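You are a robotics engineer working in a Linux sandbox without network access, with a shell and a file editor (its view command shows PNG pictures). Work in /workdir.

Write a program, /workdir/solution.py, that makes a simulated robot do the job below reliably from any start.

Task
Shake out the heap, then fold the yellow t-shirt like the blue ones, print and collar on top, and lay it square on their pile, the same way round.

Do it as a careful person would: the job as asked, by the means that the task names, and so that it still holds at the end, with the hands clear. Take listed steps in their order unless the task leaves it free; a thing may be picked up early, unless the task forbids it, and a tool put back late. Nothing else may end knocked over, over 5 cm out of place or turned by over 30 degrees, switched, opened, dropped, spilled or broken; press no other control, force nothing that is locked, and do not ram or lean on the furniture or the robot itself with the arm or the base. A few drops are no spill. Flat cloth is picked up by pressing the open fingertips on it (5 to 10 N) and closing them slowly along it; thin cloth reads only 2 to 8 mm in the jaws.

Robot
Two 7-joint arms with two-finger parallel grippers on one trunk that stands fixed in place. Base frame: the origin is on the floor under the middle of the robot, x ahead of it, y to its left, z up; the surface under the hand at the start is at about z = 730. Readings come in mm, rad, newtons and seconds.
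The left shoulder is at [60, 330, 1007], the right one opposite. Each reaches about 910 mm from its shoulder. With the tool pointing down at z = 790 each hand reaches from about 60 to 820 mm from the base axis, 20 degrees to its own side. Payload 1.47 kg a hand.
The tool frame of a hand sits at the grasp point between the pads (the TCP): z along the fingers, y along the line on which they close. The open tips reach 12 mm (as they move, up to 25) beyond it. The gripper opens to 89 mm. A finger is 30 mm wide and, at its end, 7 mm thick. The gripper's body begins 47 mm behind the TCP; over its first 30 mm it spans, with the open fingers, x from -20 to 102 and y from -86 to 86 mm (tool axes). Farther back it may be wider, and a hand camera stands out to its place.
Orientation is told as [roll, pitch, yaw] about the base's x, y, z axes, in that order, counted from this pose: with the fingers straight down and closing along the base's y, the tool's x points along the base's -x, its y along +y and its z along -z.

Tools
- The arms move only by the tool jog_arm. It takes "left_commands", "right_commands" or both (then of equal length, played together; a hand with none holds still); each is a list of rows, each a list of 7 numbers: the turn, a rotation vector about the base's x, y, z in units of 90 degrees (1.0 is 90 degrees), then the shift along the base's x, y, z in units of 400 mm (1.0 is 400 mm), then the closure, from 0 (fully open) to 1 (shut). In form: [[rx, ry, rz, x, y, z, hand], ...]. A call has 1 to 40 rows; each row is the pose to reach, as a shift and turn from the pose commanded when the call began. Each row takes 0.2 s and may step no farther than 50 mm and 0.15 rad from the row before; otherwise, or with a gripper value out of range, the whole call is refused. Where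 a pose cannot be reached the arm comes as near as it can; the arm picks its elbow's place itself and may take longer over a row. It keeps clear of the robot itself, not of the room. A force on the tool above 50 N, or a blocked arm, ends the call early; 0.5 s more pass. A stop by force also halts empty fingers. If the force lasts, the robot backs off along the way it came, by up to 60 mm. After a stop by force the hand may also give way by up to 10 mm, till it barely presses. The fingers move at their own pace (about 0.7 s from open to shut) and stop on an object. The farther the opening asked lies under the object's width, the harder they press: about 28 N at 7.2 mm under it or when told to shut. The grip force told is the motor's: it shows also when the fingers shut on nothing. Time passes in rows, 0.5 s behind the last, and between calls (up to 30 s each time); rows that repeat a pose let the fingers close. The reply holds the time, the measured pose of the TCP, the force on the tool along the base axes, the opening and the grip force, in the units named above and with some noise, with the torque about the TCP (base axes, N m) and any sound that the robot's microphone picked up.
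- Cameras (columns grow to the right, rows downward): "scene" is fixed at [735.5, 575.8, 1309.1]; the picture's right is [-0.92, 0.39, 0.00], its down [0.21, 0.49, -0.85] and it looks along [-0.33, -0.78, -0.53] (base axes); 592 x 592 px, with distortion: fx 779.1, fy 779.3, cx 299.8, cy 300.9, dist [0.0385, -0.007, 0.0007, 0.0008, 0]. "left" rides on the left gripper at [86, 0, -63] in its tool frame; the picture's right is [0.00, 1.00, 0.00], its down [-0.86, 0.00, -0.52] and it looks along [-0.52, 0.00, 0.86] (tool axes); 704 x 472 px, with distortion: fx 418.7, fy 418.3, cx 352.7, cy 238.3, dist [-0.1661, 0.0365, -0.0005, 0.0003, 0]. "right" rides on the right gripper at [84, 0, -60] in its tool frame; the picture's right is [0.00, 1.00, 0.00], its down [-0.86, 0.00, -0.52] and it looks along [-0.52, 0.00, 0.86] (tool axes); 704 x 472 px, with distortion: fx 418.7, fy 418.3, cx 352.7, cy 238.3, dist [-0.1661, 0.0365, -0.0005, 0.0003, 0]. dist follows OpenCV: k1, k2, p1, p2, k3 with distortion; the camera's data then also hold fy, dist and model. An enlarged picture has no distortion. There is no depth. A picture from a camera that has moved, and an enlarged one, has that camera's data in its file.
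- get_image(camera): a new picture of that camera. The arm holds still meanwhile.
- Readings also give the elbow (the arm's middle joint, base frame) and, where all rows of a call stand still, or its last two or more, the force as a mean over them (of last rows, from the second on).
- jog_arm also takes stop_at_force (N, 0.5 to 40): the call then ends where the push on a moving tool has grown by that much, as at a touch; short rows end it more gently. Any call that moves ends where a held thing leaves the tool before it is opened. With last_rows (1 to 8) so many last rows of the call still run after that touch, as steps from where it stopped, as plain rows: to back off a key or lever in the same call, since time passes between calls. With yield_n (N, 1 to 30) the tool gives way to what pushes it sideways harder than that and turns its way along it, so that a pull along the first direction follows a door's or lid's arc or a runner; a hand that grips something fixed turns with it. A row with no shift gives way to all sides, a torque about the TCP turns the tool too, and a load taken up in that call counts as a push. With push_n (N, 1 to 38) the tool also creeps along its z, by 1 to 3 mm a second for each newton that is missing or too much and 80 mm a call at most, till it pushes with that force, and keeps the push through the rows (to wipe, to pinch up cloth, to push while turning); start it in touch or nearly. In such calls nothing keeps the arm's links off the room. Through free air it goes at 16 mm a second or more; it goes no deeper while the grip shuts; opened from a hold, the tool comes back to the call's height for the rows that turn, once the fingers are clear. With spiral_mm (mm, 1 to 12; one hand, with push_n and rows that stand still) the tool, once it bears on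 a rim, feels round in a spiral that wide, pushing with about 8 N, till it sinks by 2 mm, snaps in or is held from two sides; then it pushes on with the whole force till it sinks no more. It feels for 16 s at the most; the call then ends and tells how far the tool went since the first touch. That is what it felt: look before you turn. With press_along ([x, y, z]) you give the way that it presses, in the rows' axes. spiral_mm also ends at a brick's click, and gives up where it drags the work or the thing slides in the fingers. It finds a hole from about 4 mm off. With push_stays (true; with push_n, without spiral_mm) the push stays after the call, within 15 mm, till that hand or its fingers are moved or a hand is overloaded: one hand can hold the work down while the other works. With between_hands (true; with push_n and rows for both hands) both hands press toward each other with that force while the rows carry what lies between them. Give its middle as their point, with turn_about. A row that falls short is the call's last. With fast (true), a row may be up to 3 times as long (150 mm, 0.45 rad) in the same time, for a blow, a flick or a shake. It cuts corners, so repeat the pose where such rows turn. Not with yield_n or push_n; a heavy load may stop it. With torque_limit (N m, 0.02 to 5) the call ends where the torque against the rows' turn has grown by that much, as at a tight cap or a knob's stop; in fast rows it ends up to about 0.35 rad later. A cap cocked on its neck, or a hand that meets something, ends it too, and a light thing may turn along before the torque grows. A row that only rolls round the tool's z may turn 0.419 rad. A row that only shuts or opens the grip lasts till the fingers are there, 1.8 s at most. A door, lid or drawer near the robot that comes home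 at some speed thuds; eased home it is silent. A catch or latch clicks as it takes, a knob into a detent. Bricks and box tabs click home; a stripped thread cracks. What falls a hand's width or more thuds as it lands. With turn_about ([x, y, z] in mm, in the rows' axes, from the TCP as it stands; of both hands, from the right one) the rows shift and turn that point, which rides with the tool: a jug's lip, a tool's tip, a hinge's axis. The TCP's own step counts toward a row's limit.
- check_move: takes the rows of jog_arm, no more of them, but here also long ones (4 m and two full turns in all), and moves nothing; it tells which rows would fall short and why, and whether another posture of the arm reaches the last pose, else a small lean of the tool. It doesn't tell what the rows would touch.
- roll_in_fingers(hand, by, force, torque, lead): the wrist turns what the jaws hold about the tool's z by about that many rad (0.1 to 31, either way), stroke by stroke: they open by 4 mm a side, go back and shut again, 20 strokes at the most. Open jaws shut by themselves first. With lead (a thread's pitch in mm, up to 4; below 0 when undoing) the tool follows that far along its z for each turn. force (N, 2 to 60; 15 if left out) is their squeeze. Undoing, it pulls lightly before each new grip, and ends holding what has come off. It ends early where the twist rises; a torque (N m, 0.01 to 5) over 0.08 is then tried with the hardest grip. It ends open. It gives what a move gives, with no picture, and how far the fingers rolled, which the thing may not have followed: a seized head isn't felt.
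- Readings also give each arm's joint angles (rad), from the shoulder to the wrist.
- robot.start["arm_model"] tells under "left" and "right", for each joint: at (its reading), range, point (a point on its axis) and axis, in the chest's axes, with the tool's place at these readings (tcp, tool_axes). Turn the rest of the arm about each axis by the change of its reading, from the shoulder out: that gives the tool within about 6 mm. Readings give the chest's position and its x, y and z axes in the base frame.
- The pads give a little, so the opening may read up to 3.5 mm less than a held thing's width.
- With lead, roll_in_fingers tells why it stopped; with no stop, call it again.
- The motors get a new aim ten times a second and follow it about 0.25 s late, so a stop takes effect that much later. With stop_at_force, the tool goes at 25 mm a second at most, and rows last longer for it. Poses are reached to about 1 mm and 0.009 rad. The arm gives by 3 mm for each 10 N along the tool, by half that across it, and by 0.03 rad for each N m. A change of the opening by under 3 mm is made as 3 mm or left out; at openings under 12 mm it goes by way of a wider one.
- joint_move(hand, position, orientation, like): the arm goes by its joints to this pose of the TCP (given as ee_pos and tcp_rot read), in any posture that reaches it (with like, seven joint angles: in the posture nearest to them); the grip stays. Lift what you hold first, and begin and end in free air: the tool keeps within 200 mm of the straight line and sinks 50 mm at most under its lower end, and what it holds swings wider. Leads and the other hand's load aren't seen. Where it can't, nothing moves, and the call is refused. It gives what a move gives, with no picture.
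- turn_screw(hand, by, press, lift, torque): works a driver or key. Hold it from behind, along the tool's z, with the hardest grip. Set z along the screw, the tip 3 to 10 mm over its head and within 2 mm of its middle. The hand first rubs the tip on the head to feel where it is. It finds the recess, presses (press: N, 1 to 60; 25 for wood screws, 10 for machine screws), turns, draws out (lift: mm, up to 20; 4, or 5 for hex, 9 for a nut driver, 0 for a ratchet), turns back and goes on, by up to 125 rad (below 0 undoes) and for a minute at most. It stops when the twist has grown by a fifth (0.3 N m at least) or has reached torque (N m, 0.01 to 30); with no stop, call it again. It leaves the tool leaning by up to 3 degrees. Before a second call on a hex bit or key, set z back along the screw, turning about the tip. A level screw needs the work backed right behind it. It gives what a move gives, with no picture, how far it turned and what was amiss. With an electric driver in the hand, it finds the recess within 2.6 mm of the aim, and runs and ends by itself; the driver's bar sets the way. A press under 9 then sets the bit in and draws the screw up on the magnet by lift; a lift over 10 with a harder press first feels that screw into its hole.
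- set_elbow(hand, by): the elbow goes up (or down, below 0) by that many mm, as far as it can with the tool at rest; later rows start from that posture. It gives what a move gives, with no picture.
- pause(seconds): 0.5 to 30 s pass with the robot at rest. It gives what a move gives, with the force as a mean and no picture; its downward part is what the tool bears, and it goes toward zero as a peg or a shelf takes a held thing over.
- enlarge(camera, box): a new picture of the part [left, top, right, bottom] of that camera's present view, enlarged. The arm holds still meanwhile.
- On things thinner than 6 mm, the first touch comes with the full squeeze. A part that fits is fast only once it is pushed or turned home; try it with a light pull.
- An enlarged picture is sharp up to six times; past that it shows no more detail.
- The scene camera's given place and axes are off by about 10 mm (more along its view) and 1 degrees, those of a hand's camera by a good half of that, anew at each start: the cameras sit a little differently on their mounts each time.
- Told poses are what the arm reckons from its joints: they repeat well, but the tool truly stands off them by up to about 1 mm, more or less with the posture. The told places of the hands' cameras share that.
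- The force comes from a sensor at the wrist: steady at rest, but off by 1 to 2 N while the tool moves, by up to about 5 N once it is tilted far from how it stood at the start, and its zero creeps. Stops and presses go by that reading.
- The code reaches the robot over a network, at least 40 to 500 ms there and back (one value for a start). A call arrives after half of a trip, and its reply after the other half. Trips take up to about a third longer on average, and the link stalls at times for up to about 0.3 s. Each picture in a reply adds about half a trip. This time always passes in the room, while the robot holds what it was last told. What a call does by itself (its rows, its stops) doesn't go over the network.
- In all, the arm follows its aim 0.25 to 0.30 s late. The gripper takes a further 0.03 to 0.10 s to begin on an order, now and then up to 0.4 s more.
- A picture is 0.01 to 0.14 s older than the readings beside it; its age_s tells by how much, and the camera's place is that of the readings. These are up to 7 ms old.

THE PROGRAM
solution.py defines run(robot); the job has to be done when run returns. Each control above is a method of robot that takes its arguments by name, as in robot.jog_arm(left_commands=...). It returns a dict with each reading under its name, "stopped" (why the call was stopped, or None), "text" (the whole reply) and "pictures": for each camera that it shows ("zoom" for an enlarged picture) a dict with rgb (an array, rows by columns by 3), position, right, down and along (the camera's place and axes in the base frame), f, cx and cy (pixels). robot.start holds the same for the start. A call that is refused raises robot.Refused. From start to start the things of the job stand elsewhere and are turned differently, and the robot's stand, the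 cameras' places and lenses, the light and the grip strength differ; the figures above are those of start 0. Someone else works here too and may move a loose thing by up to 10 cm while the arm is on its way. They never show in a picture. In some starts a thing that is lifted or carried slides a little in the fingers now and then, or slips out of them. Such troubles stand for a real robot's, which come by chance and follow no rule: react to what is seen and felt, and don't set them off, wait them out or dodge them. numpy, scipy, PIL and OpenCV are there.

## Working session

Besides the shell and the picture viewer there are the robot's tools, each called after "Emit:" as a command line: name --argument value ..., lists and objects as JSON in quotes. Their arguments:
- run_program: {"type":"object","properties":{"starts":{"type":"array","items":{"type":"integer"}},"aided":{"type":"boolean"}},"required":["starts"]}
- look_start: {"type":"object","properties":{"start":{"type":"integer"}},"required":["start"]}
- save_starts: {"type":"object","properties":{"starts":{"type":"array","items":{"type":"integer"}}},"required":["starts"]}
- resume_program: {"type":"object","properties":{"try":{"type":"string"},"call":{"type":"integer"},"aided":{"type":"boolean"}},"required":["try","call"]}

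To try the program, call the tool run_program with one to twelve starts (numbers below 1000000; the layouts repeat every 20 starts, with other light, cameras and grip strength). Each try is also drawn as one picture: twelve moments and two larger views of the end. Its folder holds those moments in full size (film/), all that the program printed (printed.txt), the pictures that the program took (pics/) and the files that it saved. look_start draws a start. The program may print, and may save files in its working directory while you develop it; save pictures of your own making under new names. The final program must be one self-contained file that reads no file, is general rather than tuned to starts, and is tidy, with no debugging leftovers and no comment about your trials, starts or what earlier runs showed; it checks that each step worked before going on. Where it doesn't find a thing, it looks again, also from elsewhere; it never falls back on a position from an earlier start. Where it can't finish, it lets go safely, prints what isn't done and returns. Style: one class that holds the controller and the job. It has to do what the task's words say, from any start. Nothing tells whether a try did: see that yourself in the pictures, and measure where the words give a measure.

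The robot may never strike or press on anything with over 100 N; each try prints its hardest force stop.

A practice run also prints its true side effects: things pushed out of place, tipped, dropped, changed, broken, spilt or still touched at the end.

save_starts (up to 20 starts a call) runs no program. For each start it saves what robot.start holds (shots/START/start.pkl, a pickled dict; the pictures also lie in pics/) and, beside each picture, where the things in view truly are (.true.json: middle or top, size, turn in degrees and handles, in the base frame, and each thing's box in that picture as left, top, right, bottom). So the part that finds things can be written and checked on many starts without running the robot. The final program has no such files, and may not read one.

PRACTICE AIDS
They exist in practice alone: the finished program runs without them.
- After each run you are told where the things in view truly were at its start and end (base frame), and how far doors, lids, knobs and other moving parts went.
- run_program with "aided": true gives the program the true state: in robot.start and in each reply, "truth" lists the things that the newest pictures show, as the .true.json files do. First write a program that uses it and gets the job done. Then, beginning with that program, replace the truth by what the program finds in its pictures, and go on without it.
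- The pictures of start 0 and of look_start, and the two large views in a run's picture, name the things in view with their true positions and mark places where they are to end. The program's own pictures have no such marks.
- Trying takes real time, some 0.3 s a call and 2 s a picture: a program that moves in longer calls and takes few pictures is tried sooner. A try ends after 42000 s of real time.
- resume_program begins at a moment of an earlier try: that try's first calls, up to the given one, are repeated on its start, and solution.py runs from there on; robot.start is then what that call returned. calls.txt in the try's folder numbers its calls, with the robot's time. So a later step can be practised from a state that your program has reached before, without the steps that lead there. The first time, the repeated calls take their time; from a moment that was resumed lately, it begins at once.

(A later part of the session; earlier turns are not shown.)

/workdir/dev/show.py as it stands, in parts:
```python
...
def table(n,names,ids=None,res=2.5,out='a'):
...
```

```bash
cd /workdir; ls; ls dev; cat dev/lib.py
```

```text
__pycache__
dev
pics
runs
shots
solution.py
start0
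v
e1.py
e2.py
e3.py
kin.py
lg.py
lib.py
mk.sh
mock.py
pv.py
reach.py
show.py
vis.py
import numpy as np, cv2, time, pickle
from scipy.spatial.transform import Rotation as Rot
from scipy.optimize import least_squares
from scipy import ndimage as ndi
np.set_printoptions(precision=1, suppress=True, linewidth=200)
R0 = np.diag([-1., 1, -1])
SIDE = {'left': 1, 'right': -1}
TABLE = 730.
TIP = 24.

def log(*a):
    with open('log.txt', 'a') as f: print(*a, file=f)

def P(x, y, z, yaw=180, lx=0, ly=0):
    return np.array([x, y, z, yaw, lx, ly], float)

def PL(x, y, z, az=0, lean=0):
    return P(x, y, z, 180+az, lean*np.cos(np.radians(az)), lean*np.sin(np.radians(az)))

def G(p, g):
    return np.r_[p[:6], g]

def rot_of(p):
    return Rot.from_rotvec(np.radians([p[5], -p[4], 0])) * Rot.from_euler('z', p[3], degrees=True)

def tcp_of(p):
    return p[:3]+rot_of(p).apply([0, 0, TIP])

def view_pose(x, y, z, az=0, lean=31):
    p = PL(0, 0, 0, az, lean)
    p[:3] = np.array([x, y, z])-rot_of(p).apply([-85, 0, 61+TIP])
    return p

def stretch_of(h, p):
    d = rot_of(p).apply([0, 0, -1])
    v = p[:3]-271*d-[60, 330*SIDE[h], 1007]
    par = v@d
    return np.hypot(np.linalg.norm(v-par*d)-76, par)

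def within_reach(h, p):
    v = p[:3]-[60, 330*SIDE[h], 1007]
    flat = np.linalg.norm(v[:2])
    full = v[:2]/flat*(np.degrees(np.arctan2(flat, -v[2]))-20)
    q = np.array(p, float)
    for k in np.linspace(0, 1, 26):
        q[4:6] = p[4:6]+k*(full-p[4:6])
        if stretch_of(h, q) < 620: break
    return q

class Rig:
    def __init__(s, robot):
        s.robot = robot
        s.r = robot.start
        s.grip = {h: (0.0 if s.r[h+'_gripper_width'] > 30 else 1.0) for h in SIDE}
        s.cmd = {h: None for h in SIDE}
        s.t0 = time.time()
        s.mount = np.zeros(6)
        s.npic = 0
    def measured(s, h):
        r = Rot.from_euler('xyz', s.r[h+'_tcp_rot'])
        d = r.apply([0, 0, -1])
        t = np.degrees(np.arccos(np.clip(-d[2], -1, 1)))
        l = t*d[:2]/max(np.linalg.norm(d[:2]), 1e-9)
        yaw = (Rot.from_rotvec(np.radians([l[1], -l[0], 0])).inv()*r).as_euler('zyx', degrees=True)[0] % 360
        return np.r_[s.r[h+'_ee_pos']+TIP*d, yaw, l]
    def pose(s, h):
        return s.measured(h) if s.cmd[h] is None else s.cmd[h].copy()
    def note(s, r, tag=''):
        s.r = {**s.r, **r}
        extra = [l for l in r['text'].split('\n') if not l.startswith(('time_s', 'left_', 'right_', 'chest', 'left joints', 'right joints'))]
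        log(f"[{r['time_s']:.1f} real {time.time()-s.t0:.0f}] {tag}", *[f"{h[0].upper()} {s.measured(h)} w{r[h+'_gripper_width']} F{r[h+'_force']} q{np.round(r[h+'_joint angles'],1)}" for h in SIDE if h in tag], *extra)
        return r
    def rows(s, h, base, seq):
        p0 = tcp_of(base); r0 = rot_of(base)
        return [[*((rot_of(p)*r0.inv()).as_rotvec()/(np.pi/2)), *((tcp_of(p)-p0)/400), float(np.clip(p[6], 0, 1))] for p in seq]
    def move(s, step=45, hold=0, tag='', **kw):
        """left=/right= : list of waypoints (6 numbers, 7th grip); step: number or one per waypoint"""
        ways = {h: kw.pop(h) for h in SIDE if h in kw}
        ways = {h: ([w] if np.ndim(w[0]) == 0 else list(w)) for h, w in ways.items()}
        cur = {h: np.r_[s.pose(h), s.grip[h]] for h in ways}
        seq = {h: [] for h in ways}
        K = len(next(iter(ways.values())))
        steps = np.broadcast_to(step, K)
        if steps.max() > 46: kw['fast'] = True
        for k in range(K):
            tg = {h: within_reach(h, np.r_[w[k], cur[h][6]][:7]) for h, w in ways.items()}
            n = 1
            for h in ways:
                d = tg[h]-cur[h]
                ang = np.radians(np.linalg.norm([d[3], np.linalg.norm(d[4:6])]))*1.08
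                n = max(n, int(np.ceil((np.linalg.norm(d[:3])+TIP*np.radians(np.linalg.norm(d[4:6])))/steps[k]-1e-6)), int(np.ceil(ang/(0.003*max(steps[k], 45)))))
            for h in ways:
                seq[h] += [cur[h]+(tg[h]-cur[h])*(i+1)/n for i in range(n)]
                cur[h] = tg[h]
        for h in ways:
            seq[h] += [cur[h]]*hold
        N = len(next(iter(seq.values())))
        for a in range(0, N, 40):
            cmd = {h+'_commands': s.rows(h, s.pose(h), seq[h][a:a+40]) for h in ways}
            r = s.note(s.robot.jog_arm(**cmd, **kw), f'jog {tag} n={min(40,N-a)} '+' '.join(ways))
            short = r['stopped'] or 'out of reach' in r['text']
            for h in ways:
                end = seq[h][min(a+39, N-1)]
                s.grip[h] = end[6] if not short else (1.0 if r[h+'_finger_force'] > 5 else 1-r[h+'_gripper_width']/89)
                s.cmd[h] = None if short or 'push_n' in kw else end[:6]
                if s.cmd[h] is not None and np.linalg.norm(s.r[h+'_force']) < 3 and np.linalg.norm(s.measured(h)[:3]-end[:3]) > 4:
                    log('   off', h, s.measured(h)-end[:6])
            if short: return False
        return True
    def jmove(s, h, p, like):
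        s.cmd[h] = None
        return s.note(s.robot.joint_move(hand=h, position=list(tcp_of(p)), orientation=list(rot_of(p).as_euler('xyz')), like=list(like)), 'jmove '+h)
    def pic(s, c='right', name=None):
        r = s.robot.get_image(camera=c)
        s.truth(r, c)
        p = r['pictures'][c]
        if name:
            pickle.dump({**p, 'truth': r.get('truth'), 'mount': s.mount}, open(f'p_{s.npic:02d}_{name}.pkl', 'wb')); s.npic += 1
        return p
    def truth(s, r, c=''):
        for t in r.get('truth') or []:
            if t['name'].startswith('yellow'):
                s.T = t
                log('   truth', c, 'centre', t['centre'], 'own', t.get('own_corners'), 'neck', t.get('neck'), 'open', t.get('lies_open'), 'top', t['top_z'], {k: v for k, v in t.items() if k not in ('name', 'centre', 'corners', 'own_corners', 'neck', 'lies_open', 'top_z')})

def project(pic, X):
    X = np.asarray(X, float)-pic['position']
    z = X@np.asarray(pic['along']); zz = np.maximum(z, 1e-3)
    x = X@np.asarray(pic['right'])/zz; y = X@np.asarray(pic['down'])/zz
    k1, k2, p1, p2, k3 = pic.get('dist', [0]*5)
    r2 = np.minimum(x*x+y*y, 4)
    g = 1+r2*(k1+r2*(k2+r2*k3))
    u = pic['f']*(x*g+2*p1*x*y+p2*(r2+2*x*x))+pic['cx']
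    v = pic.get('fy', pic['f'])*(y*g+p1*(r2+2*y*y)+2*p2*x*y)+pic['cy']
    bad = (z < 1) | (r2 >= 4)
    return np.stack([np.where(bad, -1e4, u), np.where(bad, -1e4, v)], -1)

def top_view(pic, z=TABLE+2, x1=950, x0=200, y1=250, y0=-900, res=1.0):
    xs = np.arange(x1, x0, -res); ys = np.arange(y1, y0, -res)
    X, Y = np.meshgrid(xs, ys, indexing='ij')
    uv = project(pic, np.stack([X, Y, np.full_like(X, z)], -1)).astype(np.float32)
    return cv2.remap(pic['rgb'], uv[..., 0], uv[..., 1], cv2.INTER_CUBIC)
```

```bash
cd /workdir; cat dev/vis.py; cat dev/e3.py; cat dev/mk.sh
```

```text
def remount(pic, mount):
    A = np.array([pic['right'], pic['down'], pic['along']], float).T
    B = A@Rot.from_rotvec(mount[3:]).as_matrix()
    return {**pic, 'position': np.asarray(pic['position'])+A@mount[:3], 'right': B[:, 0], 'down': B[:, 1], 'along': B[:, 2]}

def sight(pic, uv):
    K = np.array([[pic['f'], 0, pic['cx']], [0, pic.get('fy', pic['f']), pic['cy']], [0, 0, 1]])
    n = cv2.undistortPointsIter(np.asarray(uv, float).reshape(-1, 1, 2), K, np.asarray(pic.get('dist', [0]*5), float), None, None, (3, 30, 1e-9)).reshape(-1, 2)
    return np.c_[n, np.ones(len(n))]

def to_plane(pic, n, z):
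    d = n@np.array([pic['right'], pic['down'], pic['along']])
    return pic['position']+d*((z-pic['position'][2])/d[:, 2])[:, None]

def calibrate(pics, table=TABLE):
    res, x1, y1 = 1.5, 900, 100
    sift = cv2.SIFT_create(contrastThreshold=0.015, edgeThreshold=8)
    feats = []
    for pic in pics:
        top = top_view(pic, table+30, x1, 300, y1, -1050, res)
        ok = (ndi.minimum_filter(cv2.blur(top.max(2), (5, 5)), 1) > 45).astype(np.uint8)
        kp, de = sift.detectAndCompute(cv2.cvtColor(top, cv2.COLOR_RGB2GRAY), ok)
        cr = np.array([k.pt for k in kp])
        X = np.c_[x1-cr[:, 1]*res, y1-cr[:, 0]*res, np.full(len(cr), table+30)]
        feats.append((X, sight(pic, project(pic, X)), de))
    pairs = []
    for i in range(len(pics)):
        for j in range(i):
            (Xa, na, da), (Xb, nb, db) = feats[i], feats[j]
            near = (np.linalg.norm(Xa[:, None]-Xb[None], axis=2) < 70).astype(np.uint8)
            m = [(k[0].queryIdx, k[0].trainIdx) for k in cv2.BFMatcher().knnMatch(da, db, 2, mask=near) if len(k) == 2 and k[0].distance < min(0.65*k[1].distance, 220)]
            if len(m) > 3:
                m = np.array(m); pairs.append((i, j, na[m[:, 0]], nb[m[:, 1]]))
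    def gaps(mount):
        cams = [remount(p, mount) for p in pics]; out = []
        for i, j, na, nb in pairs:
            a, b = (n@np.array([c['right'], c['down'], c['along']]) for n, c in ((na, cams[i]), (nb, cams[j])))
            c = np.cross(a, b)
            out.append(c@(cams[i]['position']-cams[j]['position'])/np.linalg.norm(c, axis=1))
        return np.concatenate(out)
    unit = np.array([5, 5, 5, .01, .01, .01])
    x = np.zeros(6)
    for scale in (6, 2, 0.8):
        x = least_squares(lambda x: np.r_[gaps(x*unit), 0.7*x], x, loss='cauchy', f_scale=scale).x
    e = np.abs(gaps(x*unit))
    mount = x*unit
    cams = [remount(p, mount) for p in pics]; hs = []
    for i, j, na, nb in pairs:
        d0 = (to_plane(cams[i], na, table)-to_plane(cams[j], nb, table))[:, :2]
        d1 = (to_plane(cams[i], na, table+1)-to_plane(cams[j], nb, table+1))[:, :2]-d0
        h = -(d0*d1).sum(1)/(d1*d1).sum(1)
        hs += list(h[(np.linalg.norm(d0+h[:, None]*d1, axis=1) < 2) & (np.abs(h) < 16)])
    if len(hs) > 20:
        mount[2] += np.median(hs)
    return mount, len(e), np.median(e), len(hs)

RES = 1.5
X1, X0, Y1, Y0 = 950, 230, 200, -720

def to_xy(cr):
    cr = np.asarray(cr, float)
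    return np.stack([X1-cr[..., 1]*RES, Y1-cr[..., 0]*RES], -1)

def to_cr(xy):
    xy = np.asarray(xy, float)
    return np.stack([(Y1-xy[..., 1])/RES, (X1-xy[..., 0])/RES], -1)

def disc(r):
    r = int(round(r))
    return cv2.getStructuringElement(cv2.MORPH_ELLIPSE, (2*r+1, 2*r+1))

def segment(top):
    f = cv2.GaussianBlur(top.astype(np.float32), (0, 0), 0.7)+1
    R, Gr, B = f[..., 0], f[..., 1], f[..., 2]
    sat = 1-B/np.minimum(R, Gr)
    lit = f.max(2) > 30
    wood = np.median(f[f.max(2) > 80], axis=0)
    base = 1-wood[2]/min(wood[:2])
    core = lit & (sat > base+0.27) & (Gr > 0.65*R)
    if core.sum() < 300: return None
    yellow = lit & (sat > (base+np.median(sat[core]))/2) & (Gr > 0.6*R)
    teal = lit & (Gr/R > 1.35*wood[1]/wood[0]) & (B < 1.15*Gr)
    pink = lit & (Gr/R < 0.72*wood[1]/wood[0]) & (B/Gr > 1.25*wood[2]/wood[1])
    m = cv2.morphologyEx(yellow.astype(np.uint8), cv2.MORPH_OPEN, disc(1))
    near = cv2.dilate(m, disc(14)) > 0
    teal &= near; pink &= near
    m = cv2.morphologyEx(((m > 0) | teal | pink).astype(np.uint8), cv2.MORPH_CLOSE, disc(2))
    n, lab, st, _ = cv2.connectedComponentsWithStats(m)
    m = ndi.binary_fill_holes(lab == 1+np.argmax(st[1:, 4]))
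    return {'top': top, 'mask': m, 'teal': teal & m, 'pink': pink & m,
            'pts': to_xy(np.argwhere(m)[:, ::-1]),
            'edge': to_xy(max(cv2.findContours(m.astype(np.uint8), cv2.RETR_EXTERNAL, cv2.CHAIN_APPROX_NONE)[0], key=len)[:, 0])}

def unit(v):
    return np.asarray(v, float)/max(np.linalg.norm(v), 1e-9)

def tip_hold(S, tip, r=30):
    d = np.linalg.norm(S['pts']-tip, axis=1)
    out = unit(tip-S['pts'][d < 70].mean(0))
    return S['pts'][d < r].mean(0), np.degrees(np.arctan2(out[1], out[0]))

def sharpness(S, r=45):
    k = disc(r/RES).astype(np.float32)
    fill = cv2.filter2D(S['mask'].astype(np.float32), -1, k/k.sum())
    cr = np.round(to_cr(S['edge'])).astype(int)
    return fill[cr[:, 1], cr[:, 0]]

def wrap(a):
    return (a+180) % 360-180

def pinch_pose(h, xy, out, z=TABLE):
    radial = np.degrees(np.arctan2(xy[1]-330*SIDE[h], xy[0]-60))
    best = None
    for off in range(-180, 180, 10):
        az = radial+wrap(out+off-radial)
        if abs(az-radial) > 140: continue
        for lean in range(0, 50, 5):
            p = PL(xy[0], xy[1], z+15*np.sin(np.radians(lean)), az, lean)
            if stretch_of(h, p) < 618:
                cost = min(abs(off), 180-abs(off))+1.5*lean+(25 if abs(off) > 90 else 0)
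                if best is None or cost < best[0]: best = (cost, p)
                break
    if best is None: return None
    p = best[1]
    p[:2] += 0.5*15*unit(p[4:6])*(np.linalg.norm(p[4:6]) > 0)
    return p

CENTRES = {(521,-155):0,(538,-153):1,(515,-162):2,(516,-151):3,(523,-148):4,(509,-159):5,(528,-148):6,(515,-151):7,(516,-171):8,(515,-178):9,(542,-161):10,(533,-172):12,(533,-150):13,(532,-181):14,(518,-173):15,(531,-174):16,(531,-156):17,(513,-153):18,(539,-154):19}
PARK = P(400, 380, 1050, 250)
WATCH = P(480, 420, 1080, 270, 0, -59)
OVER = view_pose(480, -200, 1450, 0, 31)

class Job(Rig):
    def setup(s):
        s.jmove('left', P(400, 380, 1050, 250), [0, -0.3, 0, 2.0, 0, 1.3, 1.2])
        s.jmove('right', P(450, -250, 1100), [0.2, -0.3, 0, 2.0, 0, 1.3, 0.2])
        ps = []
        for i, v in enumerate([view_pose(520, -170, 1230, 65, 31), view_pose(500, -430, 1400, 0, 31), view_pose(500, -700, 1230, -75, 31), view_pose(500, -620, 1150, 0, 31)]):
            s.move(right=v, step=100, hold=1); ps.append(s.pic('right', f'v{i}'))
        s.mount, *q = calibrate(ps); log('mount', s.mount[:3], np.degrees(s.mount[3:]), q)
    def look(s, name, zoom=True):
        l, r = s.pose('left'), s.pose('right')
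        l[2] = max(l[2], 880); r[2] = max(r[2], 880)
        s.move(left=[l, G(PARK, 0)], right=[r, G(OVER, 0)], step=140, hold=2, tag='look')
        p = s.pic('right', name)
        S = segment(top_view(remount(p, s.mount), TABLE+5, X1, X0, Y1, Y0, RES))
        log('area', S['mask'].sum()*RES**2)
        if zoom:
            uv = project(remount(p, s.mount), np.c_[S['edge'], np.full(len(S['edge']), TABLE)])
            box = np.clip(np.r_[uv.min(0)-10, uv.max(0)+10], 0, [703, 471, 703, 471]).astype(int).tolist()
            z = s.robot.enlarge(camera='right', box=box)['pictures']['zoom']
            pickle.dump({**z, 'mount': s.mount}, open(f'z_{s.npic-1:02d}_{name}.pkl', 'wb'))
        return S
    def pinch(s, holds, width):
        ps = {h: pinch_pose(h, *holds[h]) for h in holds}
        log('pinch', holds, ps)
        g = 1-width/89
        up = lambda p, dz: p+[0, 0, dz, 0, 0, 0]
        extra = {'left': [WATCH]*3} if 'left' not in ps else {}
        s.move(**{h: [G(up(p, 130), g), up(p, 45), up(p, 45)] for h, p in ps.items()}, **extra, step=120, tag='above')
        s.move(**{h: [up(p, 8), up(p, -0.5), up(p, -0.5)] for h, p in ps.items()}, step=20, tag='down')
        s.move(**{h: [G(up(p, -0.5), g+(1-g)*k/4) for k in (1, 2, 3, 4, 4)]+[up(p, 30), up(p, 110)] for h, p in ps.items()}, tag='close')
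        return ps
    def one(s, S, tip, width):
        ps = s.pinch({'right': tip_hold(S, tip)}, width)
        H = lambda x, y, z: PL(x, y, z, 20, 50)
        s.move(right=[H(560, -150, 1390)]+[H(560, -150+a*58, 1360+a*40) for a in (1, 1, -1, -1, 1, 1, -1, -1, 1)]+[H(600, 100, 1380)], step=[100]+[149]*9+[100], tag='shake')
        s.pic('left', 'hang')
        s.move(right=[H(590, 60, 1320), P(400, -490, 748, 110), G(P(400, -490, 748, 110), .45), P(400, -490, 748, 110), P(400, -490, 748, 110)], step=65, tag='lay')
    def two(s, S, a, b, width, depth, fling, most=120):
        ha, hb = tip_hold(S, a), tip_hold(S, b)
        if ha[0][1] < hb[0][1]: ha, hb = hb, ha
        d = np.linalg.norm(ha[0]-hb[0])
        if d < 170: log('too near'); return ha[0], hb[0]
        ps = s.pinch({'left': ha, 'right': hb}, width)
        line = np.degrees(np.arctan2(*(ha[0]-hb[0])[::-1]))
        yaw = {h: np.clip(ps[h][3]+90-line, *((190, 290) if h == 'left' else (70, 170))) for h in ps}
        def both(way, d): return {h: [np.r_[P(w[0], -195+SIDE[h]*d/2, w[1], yaw[h], w[2], 0), w[3:]] for w in way] for h in ps}
        top = TABLE+depth+50
        s.move(**both([(500, top, 30)], d), step=90, tag='lift')
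        s.move(**both([(500, top, 30)], d+most), step=10, stop_at_force=4, tag='stretch')
        d = s.pose('left')[1]-s.pose('right')[1]-8
        log('span', d)
        s.move(**both([(500+a*60, top+a*35, 30) for a in (1, 1, -1, -1, 1, 1, -1, -1)], d), step=149, tag='shake')
        s.pic('scene', 'hang')
        end = [(345, 748, 0), (345, 748, 0, .45), (345, 748, 0), (345, 748, 0)]
        if fling:
            s.move(**both([(400, top, 25), (400, top, 25), (770, top+20, 55), (720, top-200, 40), (560, 830, 15)]+end, d), step=[100, 100, 149, 149, 149, 65, 65, 65, 65], tag='fling')
        else:
            s.move(**both([(790, top, 55), (760, top-110, 45)]+end, d), step=[90]+[65]*5, tag='lay')
        return np.array([345, -195+d/2]), np.array([345, -195-d/2])

def nearest(S, q):
    return S['edge'][np.argmin(np.linalg.norm(S['edge']-q[:2], axis=1))]

def run(robot):
    g = Job(robot)
    g.setup()
    S = g.look('heap')
    k = CENTRES[min(CENTRES, key=lambda c: np.hypot(c[0]-g.T['centre'][0], c[1]-g.T['centre'][1]))]
    width = (32, 46)[k % 2]; fling = (k//2) % 2
    log('layout', k, 'width', width, 'fling', fling)
    tip = S['edge'][np.argmin(sharpness(S))]
    first = min(np.linalg.norm(np.array(c[:2])-tip) for c in g.T['own_corners']) < 45
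    g.one(S, tip, width); S = g.look('a1')
    if not first:
        g.one(S, S['edge'][np.argmax(np.linalg.norm(S['edge']-[400, -490], axis=1))], width); S = g.look('a2')
    E = S['edge'][::3]; D = np.linalg.norm(E[:, None]-E[None], axis=2); i, j = np.unravel_index(D.argmax(), D.shape)
    a, b = g.two(S, E[i], E[j], width, 400, fling); S = g.look('a3')
    far = S['edge'][np.argmax(S['edge'][:, 0])]
    end = max((a, b), key=lambda q: np.linalg.norm(q-far))
    end = S['edge'][np.argmax(np.linalg.norm(S['edge']-far, axis=1)-2*np.maximum(np.linalg.norm(S['edge']-end, axis=1)-60, 0))]
    g.two(S, far, end, width, 460, fling); S = g.look('a4')
    g.two(S, nearest(S, np.array(g.T['own_corners'][0])), nearest(S, np.array(g.T['own_corners'][1])), width, 480, fling, 200); S = g.look('a5')
#!/bin/bash
cd /workdir; cat dev/lib.py dev/vis.py "$@" > solution.py; python3 -m py_compile solution.py && date
```

```bash
cd /workdir; cat dev/pv.py dev/show.py dev/lg.py dev/mock.py; ls runs runs/005* | head -60; ls v | tail -30
```

```text
import sys; sys.path.insert(0,'/workdir/dev')
from lib import *
import glob
def load(f): return pickle.load(open(f,'rb'))
def sheet(ims,cols,name,scale=1.0):
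    h=max(i.shape[0] for i in ims); w=max(i.shape[1] for i in ims)
    ims=[np.pad(i if i.ndim==3 else np.dstack([i]*3),((0,h-i.shape[0]),(0,w-i.shape[1]),(0,0))) for i in ims]
    ims+= [np.zeros_like(ims[0])]*(-len(ims)%cols)
    im=np.vstack([np.hstack(ims[r:r+cols]) for r in range(0,len(ims),cols)])
    if scale!=1: im=cv2.resize(im,None,fx=scale,fy=scale,interpolation=cv2.INTER_AREA)
    cv2.imwrite(f'/workdir/v/{name}.png',im[:,:,::-1])
def label(im,t):
    im=np.ascontiguousarray(im); cv2.putText(im,str(t),(5,22),0,0.7,(255,0,0),2); return im
def runs(n): return sorted(glob.glob(f'/workdir/runs/{n:03d}_start*'),key=lambda s:int(s.split('start')[-1]))
def sid(d): return int(d.split('start')[-1])
exec(open('/workdir/dev/vis.py').read())
from pv import *
import re
def tv(f,res=2.5):
    p=load(f); im=top_view(remount(p,p['mount']),TABLE+5,900,240,190,-620,res).copy()
    for t in p.get('truth') or []:
        if t['name'].startswith('yellow'):
            for i,c in enumerate(t['own_corners']+[t['neck']]): cv2.putText(im,'HHSSN'[i],(int((190-c[1])/res-4),int((900-c[0])/res+4)),0,.4,(0,0,255),1)
            cv2.putText(im,str(t['lies_open']),(im.shape[1]-50,20),0,.55,(200,0,0),1)
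    return im
def table(n,names,ids=None,res=2.5,out='a'):
    ims=[]
    for d in runs(n):
        if ids and sid(d) not in ids: continue
        for nm in names:
            f=glob.glob(f'{d}/p_*_{nm}.pkl')
            ims.append(label(tv(f[0],res),f'{sid(d)} {nm}') if f else np.zeros((10,10,3),np.uint8))
    sheet(ims,len(names) if len(names)>2 else 4,out)
import sys,re
def brief(path,pat='.'):
    out=[];t0=r0=0
    for l in open(path):
        m=re.match(r'\[([\d.]+) real (\d+)\] (\w+) (\S*) ?(n=\d+)?',l)
        if not m:
            if not l.startswith(('   truth','pinch')) and re.search(pat,l): out.append(l.strip()[:150])
            continue
        t,r=float(m[1]),int(m[2])
        hs=re.findall(r'([LR]) \[\s*(\S+)\s+(\S+)\s+(\S+).*?\] w([\d.]+) F\[(.*?)\]',l)
        tail=l.split(']')[-1].strip()[:90]
        s=f"{t:.0f} {m[4]} {m[5] or ''} {t-t0:.1f}s/{r-r0} "+' '.join(f"{h[0]}z{float(h[3]):.0f} w{h[4]} F{','.join(str(round(float(x))) for x in h[5].split(','))}" for h in hs)+' '+tail
        if re.search(pat,s): out.append(s)
        t0,r0=t,r
    return out
if __name__=='__main__':
    print('\n'.join(brief(sys.argv[1],sys.argv[2] if len(sys.argv)>2 else '.')))
import sys; sys.path.insert(0,'/workdir/dev')
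import numpy as np, pickle, glob, os
from scipy.spatial.transform import Rotation as Rot
from kin import Arm, R0
class Refused(Exception): pass
def segdist(a,b,c,d):
    t=np.linspace(0,1,12)[:,None]
    return np.linalg.norm((a+t*(b-a))[:,None]-(c+t*(d-c))[None],axis=2).min()
class Mock:
    Refused=Refused
    def __init__(s,start,pics,truth=None):
        s.start=pickle.load(open(f'/workdir/shots/{start}/start.pkl','rb'))
        s.A={h:Arm(s.start['arm_model'][h]) for h in ('left','right')}
        s.q={h:s.A[h].at.copy() for h in s.A}; s.g={h:0. for h in s.A}
        s.cmd={h:s.A[h].fk(s.q[h]) for h in s.A}
        s.t=0; s.pics=pics; s.n=0; s.truth=truth; s.calls=0; s.last=None
    def say(s,t):
        s.said=getattr(s,'said',[])
        if s.calls not in s.said and len(s.said)<8: s.said.append(s.calls); print(t[:120])
    def reply(s,text='',stopped=None,**kw):
        s.calls+=1; s.t+=0.3
        r={'time_s':s.t,'text':text,'stopped':stopped,'pictures':{},'truth':s.truth}
        for h in s.A:
            p,R=s.A[h].fk(s.q[h])
            r.update({h+'_ee_pos':p.tolist(),h+'_tcp_rot':Rot.from_matrix(R@R0).as_euler('xyz').tolist(),h+'_force':[0,0,0],h+'_gripper_width':max(5,89*(1-s.g[h])),h+'_finger_force':28*(s.g[h]>.99),h+'_joint angles':s.q[h].tolist()})
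        r.update(kw); return r
    def solve(s,h,p,R):
        A=s.A[h]; q=s.q[h].copy()
        for it in range(25):
            a,B,pts,axs=A.fk(q,True)
            e=np.r_[p-a,300*Rot.from_matrix(R@B.T).as_rotvec()]
            if np.linalg.norm(e)<0.3 and it>0: break
            J=np.vstack([np.cross(axs,a-pts).T,300*axs.T])
            Jp=J.T@np.linalg.inv(J@J.T+25*np.eye(6))
            dq=Jp@e
            if it==0: dq+=(np.eye(7)-Jp@J)@(np.array([0,0,-q[2],0,0,0,0])*0.1)
            q=np.clip(q+dq*min(1,0.3/max(abs(dq).max(),1e-9)),A.rng[:,0],A.rng[:,1]); q[3]=max(q[3],0.45)
        if np.linalg.norm(e)>4: return np.linalg.norm(e)
        s.q[h]=q; return np.linalg.norm(e)
    def links(s,h):
        p,R,pts,_=s.A[h].fk(s.q[h],True)
        return [(pts[0],pts[3],55,'upper'),(pts[3],pts[4],48,'fore'),(pts[4],pts[6],48,'wrist'),(pts[6]-R[:,2]*30,p-R[:,2]*60,45,'hand'),(p-R[:,2]*55+R[:,1]*50,p-R[:,2]*55-R[:,1]*50,22,'knuckles'),(p-R[:,2]*62+R[:,0]*86,p-R[:,2]*120+R[:,0]*30,18,'cam'),(p,p-R[:,2]*50,18,'fingers')]
    def jog_arm(s,left_commands=None,right_commands=None,fast=False,**kw):
        C={h:np.array(c,float) for h,c in (('left',left_commands),('right',right_commands)) if c is not None}
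        n=len(next(iter(C.values()))); assert all(len(c)==n for c in C.values()) and 1<=n<=40
        assert not (fast and ('push_n' in kw or 'yield_n' in kw))
        base=dict(s.cmd); text=''
        for i in range(n):
            for h,c in C.items():
                prev=c[i-1] if i else np.zeros(7)
                d=np.linalg.norm(c[i,3:6]-prev[3:6])*400; a=(Rot.from_rotvec(c[i,:3]*np.pi/2)*Rot.from_rotvec(prev[:3]*np.pi/2).inv()).magnitude()
                if d>50*(3 if fast else 1) or a>.15*(3 if fast else 1) or not 0<=c[i,6]<=1: raise Refused(f'row {i} {h} {d} {a} {c[i,6]}')
                p=base[h][0]+c[i,3:6]*400; R=Rot.from_rotvec(c[i,:3]*np.pi/2).as_matrix()@base[h][1]
                q0=s.q[h]; e=s.solve(h,p,R); s.cmd[h]=(p,R); s.g[h]=c[i,6]
                if e>4: s.say(f'MOCK call {s.calls} row {i} {h} short by {e:.0f} at {p.round()} q {s.q[h].round(1)}')
                low=min(min(a[2],b[2])-r for a,b,r,nm in s.links(h) if nm!='fingers')
                if low<733: s.say(f'MOCK call {s.calls} row {i} {h} body low {low:.0f}')
            gap=min((segdist(a,b,c,d)-r-t,n1,n2) for a,b,r,n1 in s.links('left') for c,d,t,n2 in s.links('right'))
            if gap[0]<15: s.say(f'MOCK call {s.calls} row {i} arms near {gap}')
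            s.t+=0.2
            if 'stop_at_force' in kw:
                if any(s.cmd[h][0][2]<754 and c[-1,5]<0 for h,c in C.items()) or (len(C)==2 and i>=3):
                    s.t+=.5; return s.reply(stopped='force')
        s.t+=.5
        return s.reply(text)
    def joint_move(s,hand,position,orientation,like=None):
        R=Rot.from_euler('xyz',orientation).as_matrix()@R0
        s.q[hand],e=s.A[hand].ik(np.array(position),R,np.array(like if like is not None else s.q[hand]),w=0.3)
        assert e<3,e
        s.cmd[hand]=s.A[hand].fk(s.q[hand]); s.t+=3.5
        return s.reply()
    def pause(s,seconds): s.t+=seconds; return s.reply()
    def get_image(s,camera):
        if camera!='right': return s.reply(pictures={camera:s.start['pictures'][camera]})
        p=pickle.load(open(s.pics[min(s.n,len(s.pics)-1)],'rb')); s.n+=1; s.last=p
        s.truth=p.get('truth')
        return s.reply(pictures={camera:p})
    def enlarge(s,camera,box):
        assert box[2]>box[0] and box[3]>box[1]
        return s.reply(pictures={'zoom':s.last})
def go(start,pics):
    os.makedirs('/tmp/mock',exist_ok=True); os.chdir('/tmp/mock'); open('log.txt','w')
    ns={}; exec(compile(open('/workdir/solution.py').read(),'solution.py','exec'),ns)
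    m=Mock(start,pics); ns['run'](m); print('mock ended',round(m.t,1),'s',m.calls,'calls')
runs:
002_start0
003_start0
003_start1
003_start2
003_start3
004_start0
004_start1
004_start12
004_start15
004_start17
004_start18
004_start2
004_start3
004_start4
004_start6
004_start7
004_start9
005_start0
005_start1
005_start14
005_start15
005_start17
005_start2
005_start3
005_start4
005_start5
005_start6
005_start8
005_start9

runs/005_start0:
calls.txt
film
film.png
log.txt
p_00_v0.pkl
p_01_v1.pkl
p_02_v2.pkl
p_03_v3.pkl
p_04_heap.pkl
p_05_hang.pkl
p_06_a1.pkl
p_07_hang.pkl
p_08_a2.pkl
p_09_hang.pkl
p_10_a3.pkl
p_11_hang.pkl
p_12_a4.pkl
p_13_hang.pkl
p_14_a5.pkl
pics
printed.txt
solution.py
z_04_heap.pkl
z_06_a1.pkl
z_08_a2.pkl
z_10_a3.pkl
z_12_a4.pkl
z_14_a5.pkl
a.png
all_scene.png
b.png
```

View /workdir/start0/pics/000_scene.png

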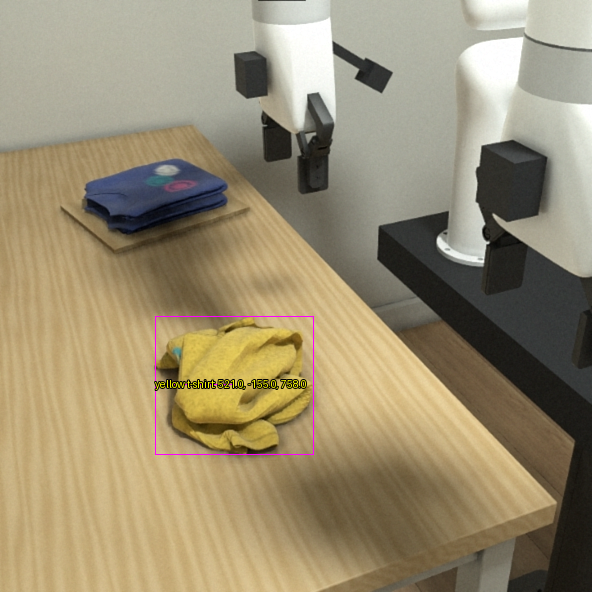

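```bash
cd /workdir/dev; python3 -c "
from show import *
table(5,['a2','a3','a4','a5'],[0,1,2,3,4,5],2.2,'a')
table(5,['a2','a3','a4','a5'],[6,8,9,14,15,17],2.2,'b')
"
```

```text
(no output)
```

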